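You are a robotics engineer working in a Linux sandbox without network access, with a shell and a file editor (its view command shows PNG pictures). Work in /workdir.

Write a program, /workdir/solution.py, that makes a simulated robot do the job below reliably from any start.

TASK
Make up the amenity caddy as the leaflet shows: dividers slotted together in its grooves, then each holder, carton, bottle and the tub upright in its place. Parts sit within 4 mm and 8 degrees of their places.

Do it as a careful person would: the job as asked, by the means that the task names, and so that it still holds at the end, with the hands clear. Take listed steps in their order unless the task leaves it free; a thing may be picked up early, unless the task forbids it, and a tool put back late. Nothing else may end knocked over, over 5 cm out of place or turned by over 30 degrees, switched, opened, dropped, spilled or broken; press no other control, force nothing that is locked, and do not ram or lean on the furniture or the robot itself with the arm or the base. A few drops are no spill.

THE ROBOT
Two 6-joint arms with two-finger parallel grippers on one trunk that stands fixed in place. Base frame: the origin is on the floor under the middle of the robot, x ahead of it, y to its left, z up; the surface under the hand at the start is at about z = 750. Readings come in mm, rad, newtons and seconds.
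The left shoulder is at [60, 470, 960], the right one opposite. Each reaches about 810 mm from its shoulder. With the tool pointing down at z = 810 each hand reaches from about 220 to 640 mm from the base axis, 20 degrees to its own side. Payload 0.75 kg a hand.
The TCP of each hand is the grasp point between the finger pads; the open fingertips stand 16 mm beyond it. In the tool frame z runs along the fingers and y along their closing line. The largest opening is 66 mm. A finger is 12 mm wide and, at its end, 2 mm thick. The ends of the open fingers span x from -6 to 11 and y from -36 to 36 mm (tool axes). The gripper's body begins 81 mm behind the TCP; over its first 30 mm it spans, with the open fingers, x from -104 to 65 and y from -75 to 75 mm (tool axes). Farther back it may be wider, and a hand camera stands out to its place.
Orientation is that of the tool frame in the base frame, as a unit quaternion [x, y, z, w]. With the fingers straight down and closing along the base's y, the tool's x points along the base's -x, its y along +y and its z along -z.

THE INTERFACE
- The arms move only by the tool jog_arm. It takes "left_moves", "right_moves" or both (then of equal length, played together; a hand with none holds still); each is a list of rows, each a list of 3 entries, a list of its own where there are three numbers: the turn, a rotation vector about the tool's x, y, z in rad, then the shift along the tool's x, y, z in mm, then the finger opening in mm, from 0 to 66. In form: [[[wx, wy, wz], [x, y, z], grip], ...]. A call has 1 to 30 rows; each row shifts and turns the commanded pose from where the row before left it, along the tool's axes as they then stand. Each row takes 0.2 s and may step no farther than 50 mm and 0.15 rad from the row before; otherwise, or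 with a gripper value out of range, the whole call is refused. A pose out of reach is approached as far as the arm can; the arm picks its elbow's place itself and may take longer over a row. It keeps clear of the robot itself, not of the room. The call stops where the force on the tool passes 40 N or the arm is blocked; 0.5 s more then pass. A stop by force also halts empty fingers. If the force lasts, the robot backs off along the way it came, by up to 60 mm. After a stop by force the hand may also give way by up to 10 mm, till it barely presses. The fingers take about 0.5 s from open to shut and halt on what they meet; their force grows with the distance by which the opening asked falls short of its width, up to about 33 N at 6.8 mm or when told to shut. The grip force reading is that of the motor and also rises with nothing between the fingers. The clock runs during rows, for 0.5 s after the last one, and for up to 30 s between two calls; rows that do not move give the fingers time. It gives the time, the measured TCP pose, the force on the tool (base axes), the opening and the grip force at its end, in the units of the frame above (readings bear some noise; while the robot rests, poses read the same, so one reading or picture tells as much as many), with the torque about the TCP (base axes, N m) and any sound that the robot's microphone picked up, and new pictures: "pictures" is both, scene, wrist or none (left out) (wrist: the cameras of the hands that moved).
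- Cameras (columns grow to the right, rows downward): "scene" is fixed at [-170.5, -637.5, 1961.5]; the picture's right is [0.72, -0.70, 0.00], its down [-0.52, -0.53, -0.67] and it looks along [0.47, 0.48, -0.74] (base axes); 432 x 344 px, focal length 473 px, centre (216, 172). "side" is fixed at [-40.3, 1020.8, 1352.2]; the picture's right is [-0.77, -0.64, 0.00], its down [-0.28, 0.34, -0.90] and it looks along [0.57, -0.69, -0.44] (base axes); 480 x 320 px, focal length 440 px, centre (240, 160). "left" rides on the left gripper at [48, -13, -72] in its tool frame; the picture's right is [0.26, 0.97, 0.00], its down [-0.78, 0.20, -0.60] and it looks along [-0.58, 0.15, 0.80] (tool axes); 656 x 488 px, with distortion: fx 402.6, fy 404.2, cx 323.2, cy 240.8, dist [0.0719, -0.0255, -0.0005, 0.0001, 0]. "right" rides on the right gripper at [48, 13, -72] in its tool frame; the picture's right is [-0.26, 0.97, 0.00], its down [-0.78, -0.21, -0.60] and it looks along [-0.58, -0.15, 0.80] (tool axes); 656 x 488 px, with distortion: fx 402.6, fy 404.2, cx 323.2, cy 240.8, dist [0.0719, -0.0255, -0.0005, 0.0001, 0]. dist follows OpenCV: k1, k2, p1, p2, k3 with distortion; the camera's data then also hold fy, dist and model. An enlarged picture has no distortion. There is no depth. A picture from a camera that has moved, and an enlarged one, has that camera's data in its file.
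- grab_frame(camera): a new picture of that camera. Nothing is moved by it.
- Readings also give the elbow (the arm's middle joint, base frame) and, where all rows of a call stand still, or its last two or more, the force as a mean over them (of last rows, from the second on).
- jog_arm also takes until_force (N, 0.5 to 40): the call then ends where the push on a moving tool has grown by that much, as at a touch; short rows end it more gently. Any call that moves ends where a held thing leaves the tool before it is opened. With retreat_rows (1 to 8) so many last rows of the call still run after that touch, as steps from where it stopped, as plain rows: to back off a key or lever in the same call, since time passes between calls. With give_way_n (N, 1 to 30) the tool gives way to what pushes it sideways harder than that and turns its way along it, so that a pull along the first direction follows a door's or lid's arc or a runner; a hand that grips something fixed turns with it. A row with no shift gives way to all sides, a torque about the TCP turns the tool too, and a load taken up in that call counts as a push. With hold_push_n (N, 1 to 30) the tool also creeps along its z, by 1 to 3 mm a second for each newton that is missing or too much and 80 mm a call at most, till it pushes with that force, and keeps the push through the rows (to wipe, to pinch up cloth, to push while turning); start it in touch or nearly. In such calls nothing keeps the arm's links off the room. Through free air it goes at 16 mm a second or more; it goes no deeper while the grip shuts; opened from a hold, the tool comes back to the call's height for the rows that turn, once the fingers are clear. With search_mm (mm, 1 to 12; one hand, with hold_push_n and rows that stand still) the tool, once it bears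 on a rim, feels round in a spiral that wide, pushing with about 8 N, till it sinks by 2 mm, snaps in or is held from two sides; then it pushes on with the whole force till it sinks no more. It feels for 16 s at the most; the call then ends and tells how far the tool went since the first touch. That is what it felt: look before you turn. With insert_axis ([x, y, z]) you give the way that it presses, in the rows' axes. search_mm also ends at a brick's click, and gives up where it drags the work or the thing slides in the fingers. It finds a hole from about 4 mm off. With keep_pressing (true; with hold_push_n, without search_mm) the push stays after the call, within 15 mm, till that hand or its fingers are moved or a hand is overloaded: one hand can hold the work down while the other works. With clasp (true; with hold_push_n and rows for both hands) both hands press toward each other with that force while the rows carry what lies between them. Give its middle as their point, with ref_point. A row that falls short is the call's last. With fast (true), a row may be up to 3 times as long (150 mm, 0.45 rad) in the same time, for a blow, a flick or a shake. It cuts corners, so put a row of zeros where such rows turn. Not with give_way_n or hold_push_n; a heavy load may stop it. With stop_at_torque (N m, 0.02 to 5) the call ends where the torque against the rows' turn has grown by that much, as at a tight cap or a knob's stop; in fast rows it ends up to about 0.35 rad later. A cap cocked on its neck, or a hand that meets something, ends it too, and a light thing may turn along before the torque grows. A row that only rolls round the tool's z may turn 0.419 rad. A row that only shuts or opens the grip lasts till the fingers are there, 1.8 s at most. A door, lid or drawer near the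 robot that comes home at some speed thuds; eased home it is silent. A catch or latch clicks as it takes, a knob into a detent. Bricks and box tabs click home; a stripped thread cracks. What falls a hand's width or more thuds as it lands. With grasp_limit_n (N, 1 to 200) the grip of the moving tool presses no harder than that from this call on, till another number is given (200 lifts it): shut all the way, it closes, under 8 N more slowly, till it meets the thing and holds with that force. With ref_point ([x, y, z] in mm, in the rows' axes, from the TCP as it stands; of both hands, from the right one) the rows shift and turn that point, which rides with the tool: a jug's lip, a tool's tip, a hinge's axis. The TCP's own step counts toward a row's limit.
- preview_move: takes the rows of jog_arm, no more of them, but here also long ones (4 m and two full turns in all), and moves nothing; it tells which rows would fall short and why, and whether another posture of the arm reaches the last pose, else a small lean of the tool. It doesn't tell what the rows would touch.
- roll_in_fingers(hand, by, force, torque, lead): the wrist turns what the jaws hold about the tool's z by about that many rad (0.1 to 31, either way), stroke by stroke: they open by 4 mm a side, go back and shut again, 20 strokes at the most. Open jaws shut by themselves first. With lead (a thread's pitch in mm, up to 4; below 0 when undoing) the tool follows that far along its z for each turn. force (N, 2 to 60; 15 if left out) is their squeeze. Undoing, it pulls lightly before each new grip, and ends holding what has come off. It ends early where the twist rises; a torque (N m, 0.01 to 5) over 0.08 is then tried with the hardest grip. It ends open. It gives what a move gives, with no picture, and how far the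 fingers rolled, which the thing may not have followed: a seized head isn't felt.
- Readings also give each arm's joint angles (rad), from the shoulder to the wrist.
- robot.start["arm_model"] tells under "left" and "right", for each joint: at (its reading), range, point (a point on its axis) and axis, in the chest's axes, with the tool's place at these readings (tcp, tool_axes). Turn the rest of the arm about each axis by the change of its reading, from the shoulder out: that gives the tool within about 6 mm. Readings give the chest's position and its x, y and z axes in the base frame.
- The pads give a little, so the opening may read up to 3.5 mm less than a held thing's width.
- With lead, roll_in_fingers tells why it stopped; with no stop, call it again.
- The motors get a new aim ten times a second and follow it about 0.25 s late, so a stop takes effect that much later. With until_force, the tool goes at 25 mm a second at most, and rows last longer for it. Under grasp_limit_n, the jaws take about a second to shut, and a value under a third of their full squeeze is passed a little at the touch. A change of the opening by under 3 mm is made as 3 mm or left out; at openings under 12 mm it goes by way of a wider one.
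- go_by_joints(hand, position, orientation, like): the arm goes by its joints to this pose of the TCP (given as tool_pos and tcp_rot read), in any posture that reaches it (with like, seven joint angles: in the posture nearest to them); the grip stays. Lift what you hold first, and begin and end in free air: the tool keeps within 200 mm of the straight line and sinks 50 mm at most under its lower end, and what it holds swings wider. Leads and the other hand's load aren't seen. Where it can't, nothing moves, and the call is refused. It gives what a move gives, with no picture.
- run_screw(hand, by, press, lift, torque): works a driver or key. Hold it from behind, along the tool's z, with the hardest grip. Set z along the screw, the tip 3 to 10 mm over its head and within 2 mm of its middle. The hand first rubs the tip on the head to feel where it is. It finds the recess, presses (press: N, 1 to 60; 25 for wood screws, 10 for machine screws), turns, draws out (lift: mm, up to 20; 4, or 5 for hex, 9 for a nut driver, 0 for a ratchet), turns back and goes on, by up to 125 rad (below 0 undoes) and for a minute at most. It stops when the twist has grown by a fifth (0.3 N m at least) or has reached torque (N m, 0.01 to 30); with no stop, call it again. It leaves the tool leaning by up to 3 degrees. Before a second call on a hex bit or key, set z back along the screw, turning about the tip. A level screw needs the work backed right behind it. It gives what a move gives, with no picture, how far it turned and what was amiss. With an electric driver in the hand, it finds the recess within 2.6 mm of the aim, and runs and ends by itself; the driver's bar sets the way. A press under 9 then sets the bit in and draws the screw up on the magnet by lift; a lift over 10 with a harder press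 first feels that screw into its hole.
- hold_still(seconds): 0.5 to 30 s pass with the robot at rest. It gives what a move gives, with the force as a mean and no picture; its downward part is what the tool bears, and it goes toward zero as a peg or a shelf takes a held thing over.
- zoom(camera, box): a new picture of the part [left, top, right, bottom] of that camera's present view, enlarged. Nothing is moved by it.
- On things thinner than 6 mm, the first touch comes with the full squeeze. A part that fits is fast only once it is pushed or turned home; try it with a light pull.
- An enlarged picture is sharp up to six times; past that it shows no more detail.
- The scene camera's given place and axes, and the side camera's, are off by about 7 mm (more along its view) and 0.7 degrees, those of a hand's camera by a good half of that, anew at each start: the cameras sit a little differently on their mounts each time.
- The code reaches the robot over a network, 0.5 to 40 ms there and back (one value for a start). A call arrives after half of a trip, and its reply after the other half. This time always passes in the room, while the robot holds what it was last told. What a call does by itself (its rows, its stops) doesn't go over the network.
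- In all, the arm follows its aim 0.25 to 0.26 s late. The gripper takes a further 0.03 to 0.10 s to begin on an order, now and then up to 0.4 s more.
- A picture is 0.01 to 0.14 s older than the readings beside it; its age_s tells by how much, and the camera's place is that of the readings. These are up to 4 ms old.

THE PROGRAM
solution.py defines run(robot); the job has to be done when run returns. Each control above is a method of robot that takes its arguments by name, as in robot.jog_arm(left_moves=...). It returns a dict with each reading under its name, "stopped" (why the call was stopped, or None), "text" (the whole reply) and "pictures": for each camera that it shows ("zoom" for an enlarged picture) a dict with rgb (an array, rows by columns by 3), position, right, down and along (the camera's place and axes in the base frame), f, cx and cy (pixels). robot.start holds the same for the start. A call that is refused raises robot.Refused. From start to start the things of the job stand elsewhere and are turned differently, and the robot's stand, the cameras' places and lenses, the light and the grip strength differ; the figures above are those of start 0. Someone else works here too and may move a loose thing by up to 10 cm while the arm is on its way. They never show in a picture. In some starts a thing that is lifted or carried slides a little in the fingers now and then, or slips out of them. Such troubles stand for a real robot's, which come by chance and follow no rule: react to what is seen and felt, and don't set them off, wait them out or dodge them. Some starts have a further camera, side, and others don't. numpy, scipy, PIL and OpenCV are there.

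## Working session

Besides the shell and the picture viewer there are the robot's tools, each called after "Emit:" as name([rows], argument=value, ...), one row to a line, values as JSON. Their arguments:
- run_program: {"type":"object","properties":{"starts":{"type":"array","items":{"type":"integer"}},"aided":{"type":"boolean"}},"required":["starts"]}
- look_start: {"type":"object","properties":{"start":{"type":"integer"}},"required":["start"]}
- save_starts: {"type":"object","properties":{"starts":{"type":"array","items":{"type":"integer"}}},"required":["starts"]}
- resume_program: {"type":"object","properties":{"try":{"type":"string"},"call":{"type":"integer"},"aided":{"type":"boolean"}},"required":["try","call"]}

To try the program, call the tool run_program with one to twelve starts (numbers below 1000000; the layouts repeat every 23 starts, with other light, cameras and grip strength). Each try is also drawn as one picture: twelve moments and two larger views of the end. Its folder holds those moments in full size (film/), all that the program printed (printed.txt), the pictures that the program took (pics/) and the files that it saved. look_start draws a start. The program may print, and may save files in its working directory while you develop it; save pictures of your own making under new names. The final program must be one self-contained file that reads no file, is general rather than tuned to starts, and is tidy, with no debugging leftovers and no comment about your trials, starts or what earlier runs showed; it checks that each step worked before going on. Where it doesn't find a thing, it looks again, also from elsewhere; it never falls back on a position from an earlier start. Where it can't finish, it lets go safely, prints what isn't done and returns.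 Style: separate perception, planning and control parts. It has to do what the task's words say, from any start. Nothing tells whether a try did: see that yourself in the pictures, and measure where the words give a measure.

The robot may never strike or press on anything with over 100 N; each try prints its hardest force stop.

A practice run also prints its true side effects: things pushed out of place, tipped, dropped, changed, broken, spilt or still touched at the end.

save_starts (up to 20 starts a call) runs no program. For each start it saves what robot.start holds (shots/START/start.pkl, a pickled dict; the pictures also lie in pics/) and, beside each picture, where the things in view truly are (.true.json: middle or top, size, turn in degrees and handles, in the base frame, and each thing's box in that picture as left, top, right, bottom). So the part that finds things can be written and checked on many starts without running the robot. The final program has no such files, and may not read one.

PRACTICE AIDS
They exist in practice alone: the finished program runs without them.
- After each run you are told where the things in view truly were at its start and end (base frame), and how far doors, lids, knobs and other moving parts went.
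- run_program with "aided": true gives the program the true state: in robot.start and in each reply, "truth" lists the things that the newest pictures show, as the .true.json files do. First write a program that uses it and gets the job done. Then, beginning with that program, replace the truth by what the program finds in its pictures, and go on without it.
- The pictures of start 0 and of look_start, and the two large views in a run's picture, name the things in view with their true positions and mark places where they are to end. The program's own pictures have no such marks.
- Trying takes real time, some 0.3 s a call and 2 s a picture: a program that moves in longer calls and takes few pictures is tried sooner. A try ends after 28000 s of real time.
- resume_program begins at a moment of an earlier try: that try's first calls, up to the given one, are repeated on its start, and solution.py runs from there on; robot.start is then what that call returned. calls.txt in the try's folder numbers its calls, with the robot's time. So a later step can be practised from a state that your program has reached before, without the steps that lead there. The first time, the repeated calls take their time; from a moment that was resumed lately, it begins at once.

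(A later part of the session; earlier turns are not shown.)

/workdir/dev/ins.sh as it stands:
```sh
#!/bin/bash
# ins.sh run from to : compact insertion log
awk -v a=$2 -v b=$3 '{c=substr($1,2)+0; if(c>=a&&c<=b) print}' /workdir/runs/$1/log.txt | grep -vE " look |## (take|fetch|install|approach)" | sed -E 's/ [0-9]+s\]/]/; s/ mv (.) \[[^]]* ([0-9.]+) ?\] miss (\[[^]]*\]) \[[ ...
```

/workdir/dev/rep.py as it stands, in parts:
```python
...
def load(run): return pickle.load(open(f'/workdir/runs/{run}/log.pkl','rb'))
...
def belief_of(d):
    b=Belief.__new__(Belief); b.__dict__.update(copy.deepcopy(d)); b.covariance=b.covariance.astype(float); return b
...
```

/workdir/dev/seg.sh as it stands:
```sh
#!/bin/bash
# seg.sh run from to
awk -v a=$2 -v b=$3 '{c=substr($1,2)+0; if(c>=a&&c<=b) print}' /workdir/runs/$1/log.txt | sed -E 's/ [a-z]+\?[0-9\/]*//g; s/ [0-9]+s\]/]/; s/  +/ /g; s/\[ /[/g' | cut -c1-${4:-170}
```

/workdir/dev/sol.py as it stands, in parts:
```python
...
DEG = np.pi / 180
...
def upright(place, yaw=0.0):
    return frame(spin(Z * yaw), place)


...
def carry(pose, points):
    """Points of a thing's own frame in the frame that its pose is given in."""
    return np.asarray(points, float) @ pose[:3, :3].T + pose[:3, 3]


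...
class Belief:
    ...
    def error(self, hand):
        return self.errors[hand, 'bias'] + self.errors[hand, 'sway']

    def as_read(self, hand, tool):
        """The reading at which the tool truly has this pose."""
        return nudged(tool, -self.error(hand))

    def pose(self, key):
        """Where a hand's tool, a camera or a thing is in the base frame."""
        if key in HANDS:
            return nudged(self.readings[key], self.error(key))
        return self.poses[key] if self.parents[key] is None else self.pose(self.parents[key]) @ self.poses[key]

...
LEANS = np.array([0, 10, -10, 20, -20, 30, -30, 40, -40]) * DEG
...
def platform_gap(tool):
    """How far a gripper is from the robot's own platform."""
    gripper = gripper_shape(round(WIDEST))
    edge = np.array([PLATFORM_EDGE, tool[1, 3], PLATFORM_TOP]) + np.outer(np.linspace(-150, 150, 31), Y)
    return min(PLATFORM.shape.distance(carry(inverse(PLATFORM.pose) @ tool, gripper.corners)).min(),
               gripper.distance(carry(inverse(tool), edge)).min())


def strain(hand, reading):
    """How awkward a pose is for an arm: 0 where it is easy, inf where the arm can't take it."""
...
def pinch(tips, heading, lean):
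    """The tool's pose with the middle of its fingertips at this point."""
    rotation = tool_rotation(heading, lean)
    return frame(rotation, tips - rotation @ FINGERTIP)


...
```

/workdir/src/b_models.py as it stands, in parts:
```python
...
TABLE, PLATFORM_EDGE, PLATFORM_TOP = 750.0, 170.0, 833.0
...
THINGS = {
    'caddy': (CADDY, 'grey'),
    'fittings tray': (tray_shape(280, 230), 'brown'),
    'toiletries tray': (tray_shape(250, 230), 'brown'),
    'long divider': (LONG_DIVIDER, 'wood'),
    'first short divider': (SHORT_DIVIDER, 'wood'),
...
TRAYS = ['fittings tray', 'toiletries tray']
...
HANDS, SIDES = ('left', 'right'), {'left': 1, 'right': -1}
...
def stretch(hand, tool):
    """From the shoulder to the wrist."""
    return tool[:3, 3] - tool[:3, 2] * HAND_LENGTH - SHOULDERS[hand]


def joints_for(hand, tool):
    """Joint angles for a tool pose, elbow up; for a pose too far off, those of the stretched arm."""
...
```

```bash
cd /workdir; dev/seg.sh 015_start108 194 232 150 | grep -E "look|##|rel|FAIL|search|grip" | grep -v "## plan" | cut -c1-140; dev/ins.sh 015_start109 62 100 | grep -E "rel|##|FAIL" | grep -v "## plan"
```

```text
[194] look r caddy+85/197 lodi+68/93 fitr+99/48 fishdi+81/58 seshdi+93/55
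[194] rel lodi caddy+lodi [-0. -0. 0.9] tilt [0.9 -0.6] yaw -0.20 sd [0.16, 0.25, 0.06] h -0.4..2.3
[194] ## install first short divider
[194] ## fetch first short divider
[194] ## take_hold first short divider
[197] look l fishdi+90/57~3 fitr+96/100 seshdi+84/91
[199] look l fishdi+73/85 fitr+88/31 seshdi+84/103
[206] grip l 0 -> 2.8 33.1
[207] ## approach
[210] look r caddy+91/322~13 fishdi+98/23~2 lodi+90/133
[211] look l caddy+76/118 fishdi+67/51~4
[211] rel fishdi caddy+fishdi [0.4 0.5 60.5] tilt [0.4 -0.5] yaw -0.76 sd [0.49, 0.76, 2.0] h 60.0..60.9
[215] look r caddy+88/304~3 fishdi+92/18~4 lodi+87/117
[216] look l caddy+95/190 fishdi+64/48 lodi+71/117
[216] rel fishdi caddy+fishdi [4. -1.3 62.3] tilt [-0.3 0.9] yaw 0.58 sd [0.24, 0.26, 0.39] h 61.5..63.1
[218] look r caddy+80/305 fishdi+74/27 lodi+89/103
[219] look l caddy+93/133 fishdi+69/52 lodi+68/113
[219] rel fishdi caddy+fishdi [-1.1 0.4 39.9] tilt [0. -0.4] yaw 0.12 sd [0.15, 0.24, 0.31] h 39.5..40.3
[219] ## enter
[223] look r caddy+80/304 fishdi+79/29 lodi+87/95
[224] look l caddy+90/116 fishdi+68/55 lodi+64/117
[224] rel fishdi caddy+fishdi [-0.9 -2.2 33.3] tilt [-0.3 -0.6] yaw -0.22 sd [0.16, 0.23, 0.34] h 32.8..33.8
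[229] look r caddy+80/306 fishdi+72/27 lodi+86/92
[230] look l caddy+90/116 fishdi+69/49 lodi+65/116
[230] rel fishdi caddy+fishdi [-1.1 -2. 32.8] tilt [-0.4 -0.2] yaw 0.20 sd [0.15, 0.23, 0.33] h 32.6..33.0
[68] rel lodi caddy+lodi [-0.2 10.1 68.8] tilt [2.2 0.1] yaw -0.03 h 68.5..69.1
[71] rel lodi caddy+lodi [1.4 4.6 38.9] tilt [0.3 1. ] yaw 0.18 h 36.9..40.9
[71] ## enter
[76] rel lodi caddy+lodi [1.1 2.2 29.8] tilt [0.7 0.5] yaw -0.02 h 28.8..30.7
[76] ## lower
[83] rel lodi caddy+lodi [4.8 2.9 13.9] tilt [-0.2 -6.7] yaw -0.09 h -0.0..27.7
[88] rel lodi caddy+lodi [15.3 1.1 11.3] tilt [-1. -6.8] yaw 0.29 h -2.8..25.4
[93] rel lodi caddy+lodi [8.3 0.9 15. ] tilt [0.4 -9. ] yaw -0.54 h -3.7..33.7
[98] rel lodi caddy+lodi [7.4 1. 16. ] tilt [0.1 -8. ] yaw -0.69 h -0.8..32.8
```

```bash
cd /workdir; dev/ins.sh 015_start108 232 400 | grep -E "rel|##|FAIL" | grep -v "## plan" | sed -E 's/caddy\+//; s/ tilt.*h / h /' | tr '\n' ' ' | cut -c1-1800; python3 dev/rep.py 015_start108 197 210:200,50,480,260 211 215:200,50,480,260
```

```text
[235] rel fishdi fishdi [-1.6 -1.8 32.9] h 32.7..33.1 [240] rel fishdi fishdi [-0.1 -3.5 32.9] h 32.8..33.0 [245] rel fishdi fishdi [0. -2.8 32.6] h 32.5..32.6 [251] rel fishdi fishdi [-1.8 -2.7 32.7] h 32.2..33.1 [257] rel fishdi fishdi [-1.2 -2.2 32.5] h 32.3..32.6 [262] rel fishdi fishdi [-1. -0.8 32.9] h 32.8..32.9 [263] #FAILED enter [268] rel fishdi fishdi [-2.7 -0.4 57.9] h 57.6..58.1 [271] rel fishdi fishdi [-2. -0.1 40.2] h 40.1..40.2 [271] ## enter [275] rel fishdi fishdi [-1.3 -2.7 32.6] h 32.2..33.0 [281] rel fishdi fishdi [-1.7 -1.6 32.3] h 32.1..32.4 [281] ## lower [285] rel fishdi fishdi [-1.6 -2. 30.8] h 29.1..32.5 [290] rel fishdi fishdi [-0.5 -2.8 32.4] h 32.1..32.7 [295] rel fishdi fishdi [-0.1 -2.9 30.4] h 28.0..32.7 [300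] rel fishdi fishdi [-0. -2. 29.] h 25.5..32.5 [305] rel fishdi fishdi [-1.7 -2.4 30.9] h 29.6..32.3 [310] rel fishdi fishdi [-1.6 -2.1 28.8] h 25.5..32.1 [311] #FAILED lower [312] ## put_down left [333] rel fishdi fishdi [7.2 0.7 57. ] h 56.1..58.0 [336] rel fishdi fishdi [8.1 2.9 37.8] h 32.8..42.8 [336] ## enter [341] rel fishdi fishdi [-1.4 2.5 27.9] h 26.0..29.9 [341] ## lower [349] rel fishdi fishdi [-0.5 2.1 18.4] h 4.5..32.2 [354] rel fishdi fishdi [12.1 2.8 18.7] h 6.8..30.7 [359] rel fishdi caddy [9.3 4.3 19.8] h 17.6..22.0 [364] rel fishdi fishdi [-2.2 3.1 18.4] h 6.5..30.3 [369] rel fishdi caddy [6. 4.6 16. ] h 11.2..20.9 [374] rel fishdi caddy [5.5 4.5 13.7] h 9.3..18.1 [375] #FAILED lower [376] #FAILED approach [376] ## put_down left [386] #FAILED take_hold [387] ## inspect [389.1 350.6] 410 [] [391] #FAILED take_hold [392] ## inspect [389.1 350.6] 410 [] [394] ## find ['first short divider'] [389.1 350.6] [394] ## inspect [389.1 350.6] 500 ['first short divider'] [396] ## inspect [389.1 350.6] 500 ['first short divider
```

View /workdir/tmp/a.jpg

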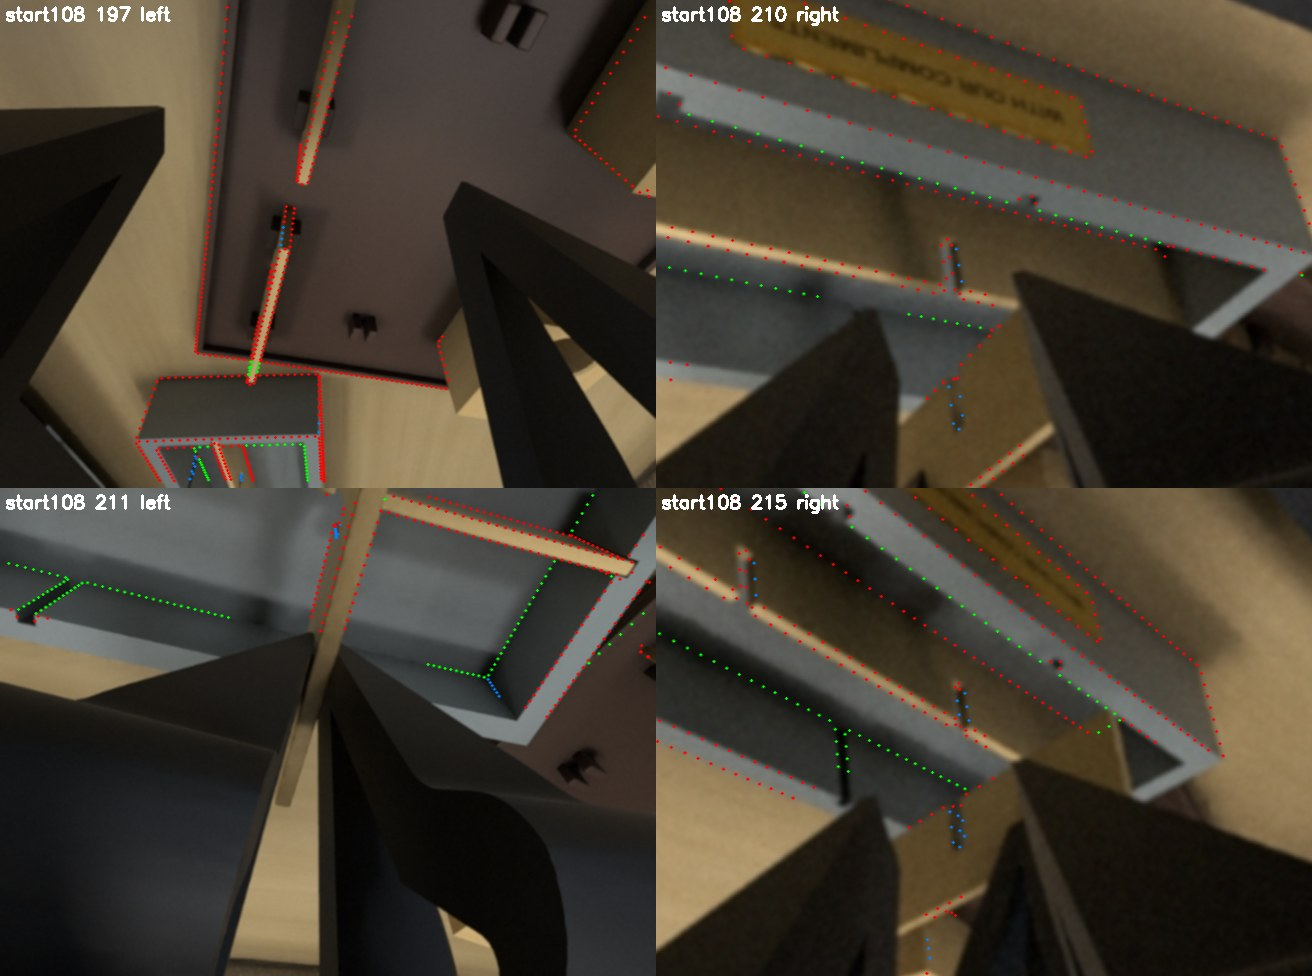

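```bash
cd /workdir; cat > tmp/u1.py <<'E'
import sys; sys.path.insert(0,'dev')
from rep import *
for run in ('015_start100','015_start101'):
    b=belief_of([l for l in load(run) if l[0]=='look'][-1][4]); pose=b.pose('caddy'); x,y=pose[:2,3]
    near=min([310]+[carry(b.pose(t),THINGS[t][0].corners)[:,0].min()-68 for t in TRAYS if y*b.pose(t)[1,3]<0])
    goal=upright((near,y,TABLE),-np.pi/2); print(run,pose[:3,3],near,[b.error(h)[3:] for h in HANDS])
    tips=Y*-53+Z*22
    for hand,turn,lean in itertools.product(HANDS,(0,np.pi),LEANS[:7]):
        hold=pinch(tips,turn,lean); r=[b.as_read(hand,p@hold) for p in (pose,goal)]
        if np.linalg.norm(stretch(hand,r[0]))<590: print(hand,round(turn),round(lean/DEG),[f"{strain(hand,t):.1f} j{joints_for(hand,t)[1]:.2f} g{platform_gap(t):.0f}" for t in r])
E
python3 tmp/u1.py; grep -h -A12 "## haul" runs/015_start10{3,4,6}/log.txt | grep -E "## (haul|inspect)|FAIL" | head -20
```

```text
015_start100 [521.23  80.09 750.12] 293.44236352260236 [array([ 1.34,  2.26, -0.67]), array([ 0.41, -4.78, -1.27])]
left 0 0 ['1.9 j0.97 g209', 'inf j0.54 g10']
left 0 10 ['0.3 j0.86 g208', 'inf j0.47 g10']
left 0 20 ['0.0 j0.79 g208', 'inf j0.42 g10']
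left 0 30 ['0.0 j0.76 g208', 'inf j0.41 g5']
left 3 0 ['2.2 j0.95 g208', 'inf j0.52 g10']
left 3 -10 ['0.7 j0.85 g208', 'inf j0.46 g10']
left 3 -20 ['0.3 j0.79 g208', 'inf j0.42 g9']
left 3 -30 ['0.0 j0.76 g207', 'inf j0.41 g2']
015_start101 [499.87 -57.46 750.18] 288.61036523897144 [array([-3.4 , -8.1 ,  0.91]), array([2.35, 6.6 , 0.43])]
left 0 30 ['2.6 j1.06 g198', 'inf j0.66 g8']
left 3 -30 ['2.5 j1.05 g198', 'inf j0.65 g5']
right 0 0 ['2.5 j0.97 g184', 'inf j0.58 g5']
right 0 -10 ['0.8 j0.85 g184', 'inf j0.50 g5']
right 0 -20 ['0.4 j0.78 g184', 'inf j0.45 g4']
right 0 -30 ['0.1 j0.74 g184', 'inf j0.43 g3']
right 3 0 ['2.2 j0.99 g185', 'inf j0.59 g5']
right 3 10 ['0.4 j0.87 g184', 'inf j0.51 g5']
right 3 20 ['0.0 j0.79 g184', 'inf j0.45 g4']
right 3 30 ['0.0 j0.74 g184', 'inf j0.43 g3']
[14 35s] ## haul
[31 65s] ## haul
[16 38s] ## haul
[35 70s] ## haul
[14 34s] ## haul
[33 66s] ## haul
[50 86s] ## haul
[61 102s] ## inspect [307.3  -1.9] 330 ['caddy'] ['right']
```

```bash
cd /workdir && wc -l src/* && cat src/a_head.py src/b_models.py
```

```text
  150 src/a_head.py
  218 src/b_models.py
  364 src/c_vision.py
  247 src/d_belief.py
  323 src/e_planning.py
  189 src/f_control.py
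  409 src/g_job.py
 1900 total
"""Make up the amenity caddy as its leaflet shows.

The caddy is drawn to where both arms reach it, filled in the leaflet's order and slid back.
One hand carries each part while the other hand's camera watches it go in.

Parts of this file: geometry, models, perception, planning, control, job.
Units are mm, rad and s. A pose is a 4 x 4 matrix; a twist is a small turn about a
thing's origin followed by a shift, both along the base's axes.
"""
import contextlib
import functools
import itertools
from collections import namedtuple

import cv2
import numpy as np
from scipy.linalg import block_diag
from scipy.ndimage import gaussian_filter1d, maximum_filter1d
from scipy.spatial import ConvexHull
from scipy.spatial.transform import Rotation


# ======================================================================================
# Geometry
# ======================================================================================

X, Y, Z = np.eye(3)
DEG = np.pi / 180


def unit(v):
    return v / np.maximum(np.linalg.norm(v, axis=-1, keepdims=True), 1e-12)


def skew(v):
    return np.array([[0, -v[2], v[1]], [v[2], 0, -v[0]], [-v[1], v[0], 0]], float)


def spin(turn):
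    """Rotation matrix of a rotation vector."""
    return cv2.Rodrigues(np.asarray(turn, float))[0]


def turn_of(rotation):
    return Rotation.from_matrix(rotation).as_rotvec()


def frame(rotation=np.eye(3), place=(0, 0, 0)):
    pose = np.eye(4)
    pose[:3, :3], pose[:3, 3] = rotation, place
    return pose


def upright(place, yaw=0.0):
    return frame(spin(Z * yaw), place)


def inverse(pose):
    return frame(pose[:3, :3].T, -pose[:3, :3].T @ pose[:3, 3])


def carry(pose, points):
    """Points of a thing's own frame in the frame that its pose is given in."""
    return np.asarray(points, float) @ pose[:3, :3].T + pose[:3, 3]


def shifted(pose, shift):
    return frame(pose[:3, :3], pose[:3, 3] + shift)


def nudged(pose, twist):
    return frame(spin(twist[:3]) @ pose[:3, :3], pose[:3, 3] + twist[3:])


def twist_between(start, end):
    return np.r_[turn_of(end[:3, :3] @ start[:3, :3].T), end[:3, 3] - start[:3, 3]]


def lever(offset):
    """Turns a twist about one point into the same motion about a point offset from it."""
    matrix = np.eye(6)
    matrix[3:, :3] = -skew(offset)
    return matrix


def yaw_of(pose):
    return np.arctan2(pose[1, 0], pose[0, 0])


def tilt_of(pose):
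    return np.arccos(np.clip(pose[2, 2], -1, 1))


def wrapped(angle, period=2 * np.pi):
    return (angle + period / 2) % period - period / 2


def spread(turn, shift):
    """Covariance of a twist from its standard deviations (numbers or triples)."""
    return np.diag(np.r_[np.broadcast_to(turn, 3), np.broadcast_to(shift, 3)].astype(float) ** 2)


class Solid:
    """A convex piece of a thing; it may have a paint of its own."""

    def __init__(self, corners, paint=None):
        self.corners = np.array(corners, float)
        planes = np.unique(ConvexHull(self.corners).equations.round(7), axis=0)
        self.normals, self.offsets = planes[:, :3], planes[:, 3]
        self.paint = paint

    def distance(self, points):
        """About how far the points lie outside; below zero inside."""
        return (points @ self.normals.T + self.offsets).max(-1)

    def hit(self, eye, rays, grown=0.0):
        """How far along each ray the solid begins (inf for a miss), and at which face."""
        slope = rays @ self.normals.T
        slope[np.abs(slope) < 1e-9] = 1e-9
        reach = (grown - self.offsets - self.normals @ eye) / slope
        entries = np.where(slope < 0, reach, -np.inf)
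        enter, leave = entries.max(1), np.where(slope > 0, reach, np.inf).min(1)
        return np.where((enter < leave) & (leave > 0), enter, np.inf), entries.argmax(1)


def block(xs, ys, zs, paint=None):
    return Solid(list(itertools.product(xs, ys, zs)), paint)


def circle(radius, z, x=0.0, count=24):
    angles = np.arange(count) * 2 * np.pi / count
    return np.c_[x + radius * np.cos(angles), radius * np.sin(angles), np.full(count, z)]


def drum(radius, bottom, top, x=0.0, paint=None):
    return Solid(np.r_[circle(radius, bottom, x), circle(radius, top, x)], paint)


def rectangle(length, width, z):
    return np.array([[-length, -width, 2 * z], [length, -width, 2 * z],
                     [length, width, 2 * z], [-length, width, 2 * z]]) / 2


def loop_lines(polygon):
    return list(zip(polygon, np.roll(polygon, -1, axis=0)))


def prism_lines(polygon, depth):
    polygon = np.array(polygon, float)
    return loop_lines(polygon) + loop_lines(polygon + depth) + list(zip(polygon, polygon + depth))


# ======================================================================================
# Models: the things, the leaflet's plan and the robot
# ======================================================================================

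TABLE, PLATFORM_EDGE, PLATFORM_TOP = 750.0, 170.0, 833.0
TRAY_FLOOR = 5.0
CADDY_SIZE, CADDY_WALL, CADDY_FLOOR = (252.0, 116.0, 44.0), 10.0, 10.0
GROOVE_WIDTH, GROOVE_DEPTH = 5.0, 4.0
LONG_GROOVE, SHORT_GROOVES = -9.5, (-29.5, 58.5)
BORES, BORE_RADIUS, BORE_FLOOR = (-19.5, 19.5), 16.25, 6.0


class Shape:
    """How a thing looks. Its origin is the middle of its foot, x its length and z its height.

    lines are straight edges, rings are (radius, z, x) and flanks are (radius, bottom, top) of
    round sides. period is the yaw after which it looks the same, 0 for a round thing. give is
    how far its sides may be dented in a grip.
    """

    def __init__(self, size, solids, lines=(), rings=(), flanks=(), period=np.pi, give=0.0):
        self.size, self.give = np.array(size, float), give
        self.solids, self.rings, self.flanks, self.period = solids, rings, flanks, period
        self.lines = np.array(lines, float).reshape(-1, 2, 3)
        self.corners = np.concatenate([solid.corners for solid in solids])
        self.hull, self.foot = Solid(self.corners), self.corners[self.corners[:, 2] < 0.1]
        self.centre, self.extent = (self.corners.min(0) + self.corners.max(0)) / 2, np.ptp(self.corners, axis=0) / 2
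        self.radius = np.linalg.norm(self.corners - self.centre, axis=1).max()

    def distance(self, points):
        return np.min([solid.distance(points) for solid in self.solids], axis=0)


def box_shape(length, width, height, give=0.0):
    solid = block((-length / 2, length / 2), (-width / 2, width / 2), (0, height))
    return Shape((length, width, height), [solid], prism_lines(rectangle(length, width, 0), Z * height), give=give)


def basin_solids(length, width, height, wall, floor, floor_paint=None):
    x, y = length / 2, width / 2
    return ([block((-x, x), (-y, y), (0, floor), floor_paint)]
            + [block((-x, x), (s * y, s * (y - wall)), (0, height)) for s in (-1, 1)]
            + [block((s * x, s * (x - wall)), (-y, y), (0, height)) for s in (-1, 1)])


def notched(start, end, places, width, depth):
    """The corners along a side from start to (not with) end, with notches at these distances."""
    start, along = np.array(start, float), unit(np.subtract(end, start))
    corners = [start]
    for place in sorted(places):
        first, last = start + along * (place - width / 2), start + along * (place + width / 2)
        corners += [first, first + depth, last + depth, last]
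    return corners


def caddy_shape():
    length, width, height = CADDY_SIZE
    inner = rectangle(length - 2 * CADDY_WALL, width - 2 * CADDY_WALL, CADDY_FLOOR)
    x, y = inner[2, :2]
    sides = [([x + g for g in SHORT_GROOVES], -Y), ([y + LONG_GROOVE], X),
             ([x - g for g in SHORT_GROOVES], Y), ([y - LONG_GROOVE], -X)]
    cavity = [corner for (start, end), (places, way) in zip(loop_lines(inner), sides)
              for corner in notched(start, end, places, GROOVE_WIDTH, way * GROOVE_DEPTH)]
    lines = prism_lines(rectangle(length, width, 0), Z * height) + prism_lines(cavity, Z * (height - CADDY_FLOOR))
    solids, tall = basin_solids(*CADDY_SIZE, CADDY_WALL, CADDY_FLOOR, 'floor'), (CADDY_FLOOR, height + 0.02)
    wide, deep = np.array([-0.5, 0.5]) * GROOVE_WIDTH, np.array([-0.02, GROOVE_DEPTH])
    for side in (-1, 1):
        solids.append(block(side * (x + deep), LONG_GROOVE + wide, tall, 'groove'))
        solids += [block(place + wide, side * (y + deep), tall, 'groove') for place in SHORT_GROOVES]
    solids.append(block((-47, 47), (-width / 2 - 0.02, -width / 2), (12, 32), 'label'))
    lines += loop_lines(np.array([(u, -width / 2, z) for u, z in ((-47, 12), (47, 12), (47, 32), (-47, 32))]))
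    return Shape(CADDY_SIZE, solids, lines, period=2 * np.pi)


def tray_shape(length, width):
    lines = prism_lines(rectangle(length, width, 0), Z * 11)
    return Shape((length, width, 11), basin_solids(length, width, 11, 4, TRAY_FLOOR), lines)


def divider_shape(length, top_slots=(), foot_slots=()):
    x, height = length / 2, 34.0
    face = (notched((-x, -2, 0), (x, -2, 0), [x + s for s in foot_slots], GROOVE_WIDTH, Z * 17) + [(x, -2, 0)]
            + notched((x, -2, height), (-x, -2, height), [x - s for s in top_slots], GROOVE_WIDTH, -Z * 17)
            + [(-x, -2, height)])
    cuts = [-x] + [s + side * GROOVE_WIDTH / 2 for s in (*top_slots, *foot_slots) for side in (-1, 1)] + [x]
    solids = [block(xs, (-2, 2), (0, height)) for xs in zip(cuts[::2], cuts[1::2])]
    solids.append(block((-x, x), (-2, 2), (0, 17) if top_slots else (17, height)))
    return Shape((length, 4, height), solids, prism_lines(face, Y * 4), period=2 * np.pi)


def holder_shape():
    shape = box_shape(81, 53, 48)
    shape.solids += [drum(BORE_RADIUS, 47.9, 48.02, x, 'bore') for x in BORES]
    shape.rings = [(BORE_RADIUS, 48.03, x) for x in BORES]
    return shape


def bottle_shape():
    body = Solid(np.r_[circle(15.5, 0), circle(15.5, 73), circle(12.5, 77)])
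    return Shape((31, 31, 95), [body, drum(12.5, 77, 95)], rings=[(15.5, 0, 0), (15.5, 73, 0), (12.5, 95, 0)],
                 flanks=[(15.5, 3, 71), (12.5, 79, 94)], period=0, give=0.3)


def tub_shape():
    body = Solid(np.r_[circle(25.4, 0), circle(25.9, 1.5), circle(25.9, 72.5), circle(25.5, 73.6)], 'gloss')
    return Shape((52, 52, 74), [body, drum(25.95, 42, 58.5)], flanks=[(25.95, 2, 72)], period=0, give=0.6,
                 rings=[(25.6, 0.5, 0), (25.95, 42, 0), (25.95, 58.5, 0), (25.5, 73.6, 0)])


CADDY, HOLDER, BOTTLE, TUB = caddy_shape(), holder_shape(), bottle_shape(), tub_shape()
LONG_DIVIDER = divider_shape(239, top_slots=SHORT_GROOVES)
SHORT_DIVIDER = divider_shape(103, foot_slots=[LONG_GROOVE])
LARGE_CARTON, SMALL_CARTON = box_shape(80, 32, 68, give=0.3), box_shape(52, 32, 62, give=0.3)

# name: (shape, paint)
THINGS = {
    'caddy': (CADDY, 'grey'),
    'fittings tray': (tray_shape(280, 230), 'brown'),
    'toiletries tray': (tray_shape(250, 230), 'brown'),
    'long divider': (LONG_DIVIDER, 'wood'),
    'first short divider': (SHORT_DIVIDER, 'wood'),
    'second short divider': (SHORT_DIVIDER, 'wood'),
    'first holder': (HOLDER, 'wood'),
    'second holder': (HOLDER, 'wood'),
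    'tub': (TUB, 'teal'),
    'dental kit': (LARGE_CARTON, 'blue'),
    'shower cap': (LARGE_CARTON, 'yellow'),
    'soap': (SMALL_CARTON, 'purple'),
    'shampoo': (BOTTLE, 'orange'),
    'conditioner': (BOTTLE, 'white'),
    'shower gel': (BOTTLE, 'green'),
    'lotion': (BOTTLE, 'pink'),
}
TRAYS = ['fittings tray', 'toiletries tray']
PARTS = [name for name in THINGS if name not in ['caddy'] + TRAYS]
DIVIDERS = [name for name in PARTS if name.endswith('divider')]
TRAY_OF = {name: TRAYS[THINGS[name][1] != 'wood'] for name in PARTS}
TRAY_GROUND = box_shape(300, 300, TRAY_FLOOR)

# A shape at a pose. One that is grown by some mm is only known roughly: it hides things but has no edges to match.
Body = namedtuple('Body', 'shape paint pose grown')
PLATFORM = Body(box_shape(500, 1400, PLATFORM_TOP - TABLE), 'black', upright((PLATFORM_EDGE - 250, 0, TABLE)), 6)

HANDS, SIDES = ('left', 'right'), {'left': 1, 'right': -1}
SHOULDERS = {'left': np.array([60.0, 470.0, 960.0]), 'right': np.array([60.0, -470.0, 960.0])}
UPPER_ARM, FOREARM, HAND_LENGTH, ELBOW_KINK = 305.94, 300.0, 199.7, 0.1974
WIDEST = 66.0
FINGERTIP, PAD = np.array([3.1, 0.0, 16.0]), np.array([3.1, 0.0, 9.0])
CAMERA_PLACES = {'left': np.array([48.0, -13.0, -72.0]), 'right': np.array([48.0, 13.0, -72.0])}


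def other_hand(hand):
    return HANDS[hand == 'left']


def finger_corners(side, opening, sections):
    """Sections of a finger are rows of z, x from, x to, inner y and outer y, with y from the pad's face."""
    return np.array([(x, side * (opening / 2 + y), z) for z, x0, x1, y0, y1 in sections
                     for x in (x0, x1) for y in (y0, y1)])


@functools.lru_cache(None)
def fingertips_shape(opening):
    """The outline of the fingers' ends as the hand's own camera sees it, in the tool frame."""
    fingers = [finger_corners(side, opening, [(16, -2, 8.25, 0.1, 0.3), (-4, -8.8, 12.45, 1.9, 8.7)])
               for side in (-1, 1)]
    lines = [(corners[i], 0.2 * corners[i] + 0.8 * corners[j]) for corners in fingers
             for i, j in ((0, 4), (3, 7), (0, 2), (2, 0))]
    return Shape((0, 0, 0), [Solid(corners) for corners in fingers], lines)


@functools.lru_cache(None)
def gripper_shape(opening):
    """The gripper in its tool frame: fingers, rail, camera mounts and wrist."""
    sections = [(16, -2, 8.3, 0, 2), (-34, -21, 22, 4, 24.5), (-48, -28, 26, 4, 26), (-76, -20, 20, 6, 28)]
    solids = [Solid(finger_corners(side, opening, sections)) for side in (-1, 1)]
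    solids += [block((-28, 28), (-76, 76), (-112, -76)), block((28, 66), (-24, 24), (-102, -78)),
               block((-106, -28), (-26, 26), (-150, -84)), block((-36, 36), (-36, 36), (-225, -112))]
    return Shape((170, 152, 0), solids)


def arm_links(hand, joints):
    """The elbow, the wrist and the tool's pose at these joint angles."""
    waist, shoulder, elbow, forearm, wrist, roll = joints
    plane = spin(Z * waist)
    lower = plane @ spin(Y * (shoulder + elbow))
    rotation = lower @ spin(Z * forearm) @ spin(Y * wrist) @ spin(Z * roll)
    elbow_place = SHOULDERS[hand] + (plane @ spin(Y * (shoulder + ELBOW_KINK)))[:, 2] * UPPER_ARM
    wrist_place = elbow_place + lower[:, 2] * FOREARM
    return elbow_place, wrist_place, frame(rotation, wrist_place + rotation[:, 2] * HAND_LENGTH)


def tool_at(hand, joints):
    return arm_links(hand, joints)[2]


def stretch(hand, tool):
    """From the shoulder to the wrist."""
    return tool[:3, 3] - tool[:3, 2] * HAND_LENGTH - SHOULDERS[hand]


def joints_for(hand, tool):
    """Joint angles for a tool pose, elbow up; for a pose too far off, those of the stretched arm."""
    wrist = stretch(hand, tool)
    span = min(np.linalg.norm(wrist), UPPER_ARM + FOREARM - 0.5)
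    waist, slope = np.arctan2(wrist[1], wrist[0]), np.arctan2(np.hypot(*wrist[:2]), wrist[2])
    upper = slope - np.arccos(min((UPPER_ARM ** 2 + span ** 2 - FOREARM ** 2) / (2 * UPPER_ARM * span), 1))
    lower = slope + np.arccos(min((FOREARM ** 2 + span ** 2 - UPPER_ARM ** 2) / (2 * FOREARM * span), 1))
    turn = (spin(Z * waist) @ spin(Y * lower)).T @ tool[:3, :3]
    return np.array([waist, upper - ELBOW_KINK, lower - upper + ELBOW_KINK, np.arctan2(turn[1, 2], turn[0, 2]),
                     np.arccos(np.clip(turn[2, 2], -1, 1)), np.arctan2(turn[2, 1], -turn[2, 0])])


def tool_rotation(heading, lean=0.0, bank=0.0):
    """Fingers down with the camera looking along the heading, then leaning that way, then banked sideways."""
    return spin(Z * heading) @ spin(-Y * lean) @ spin(X * bank) @ np.diag([-1.0, 1.0, -1.0])
```

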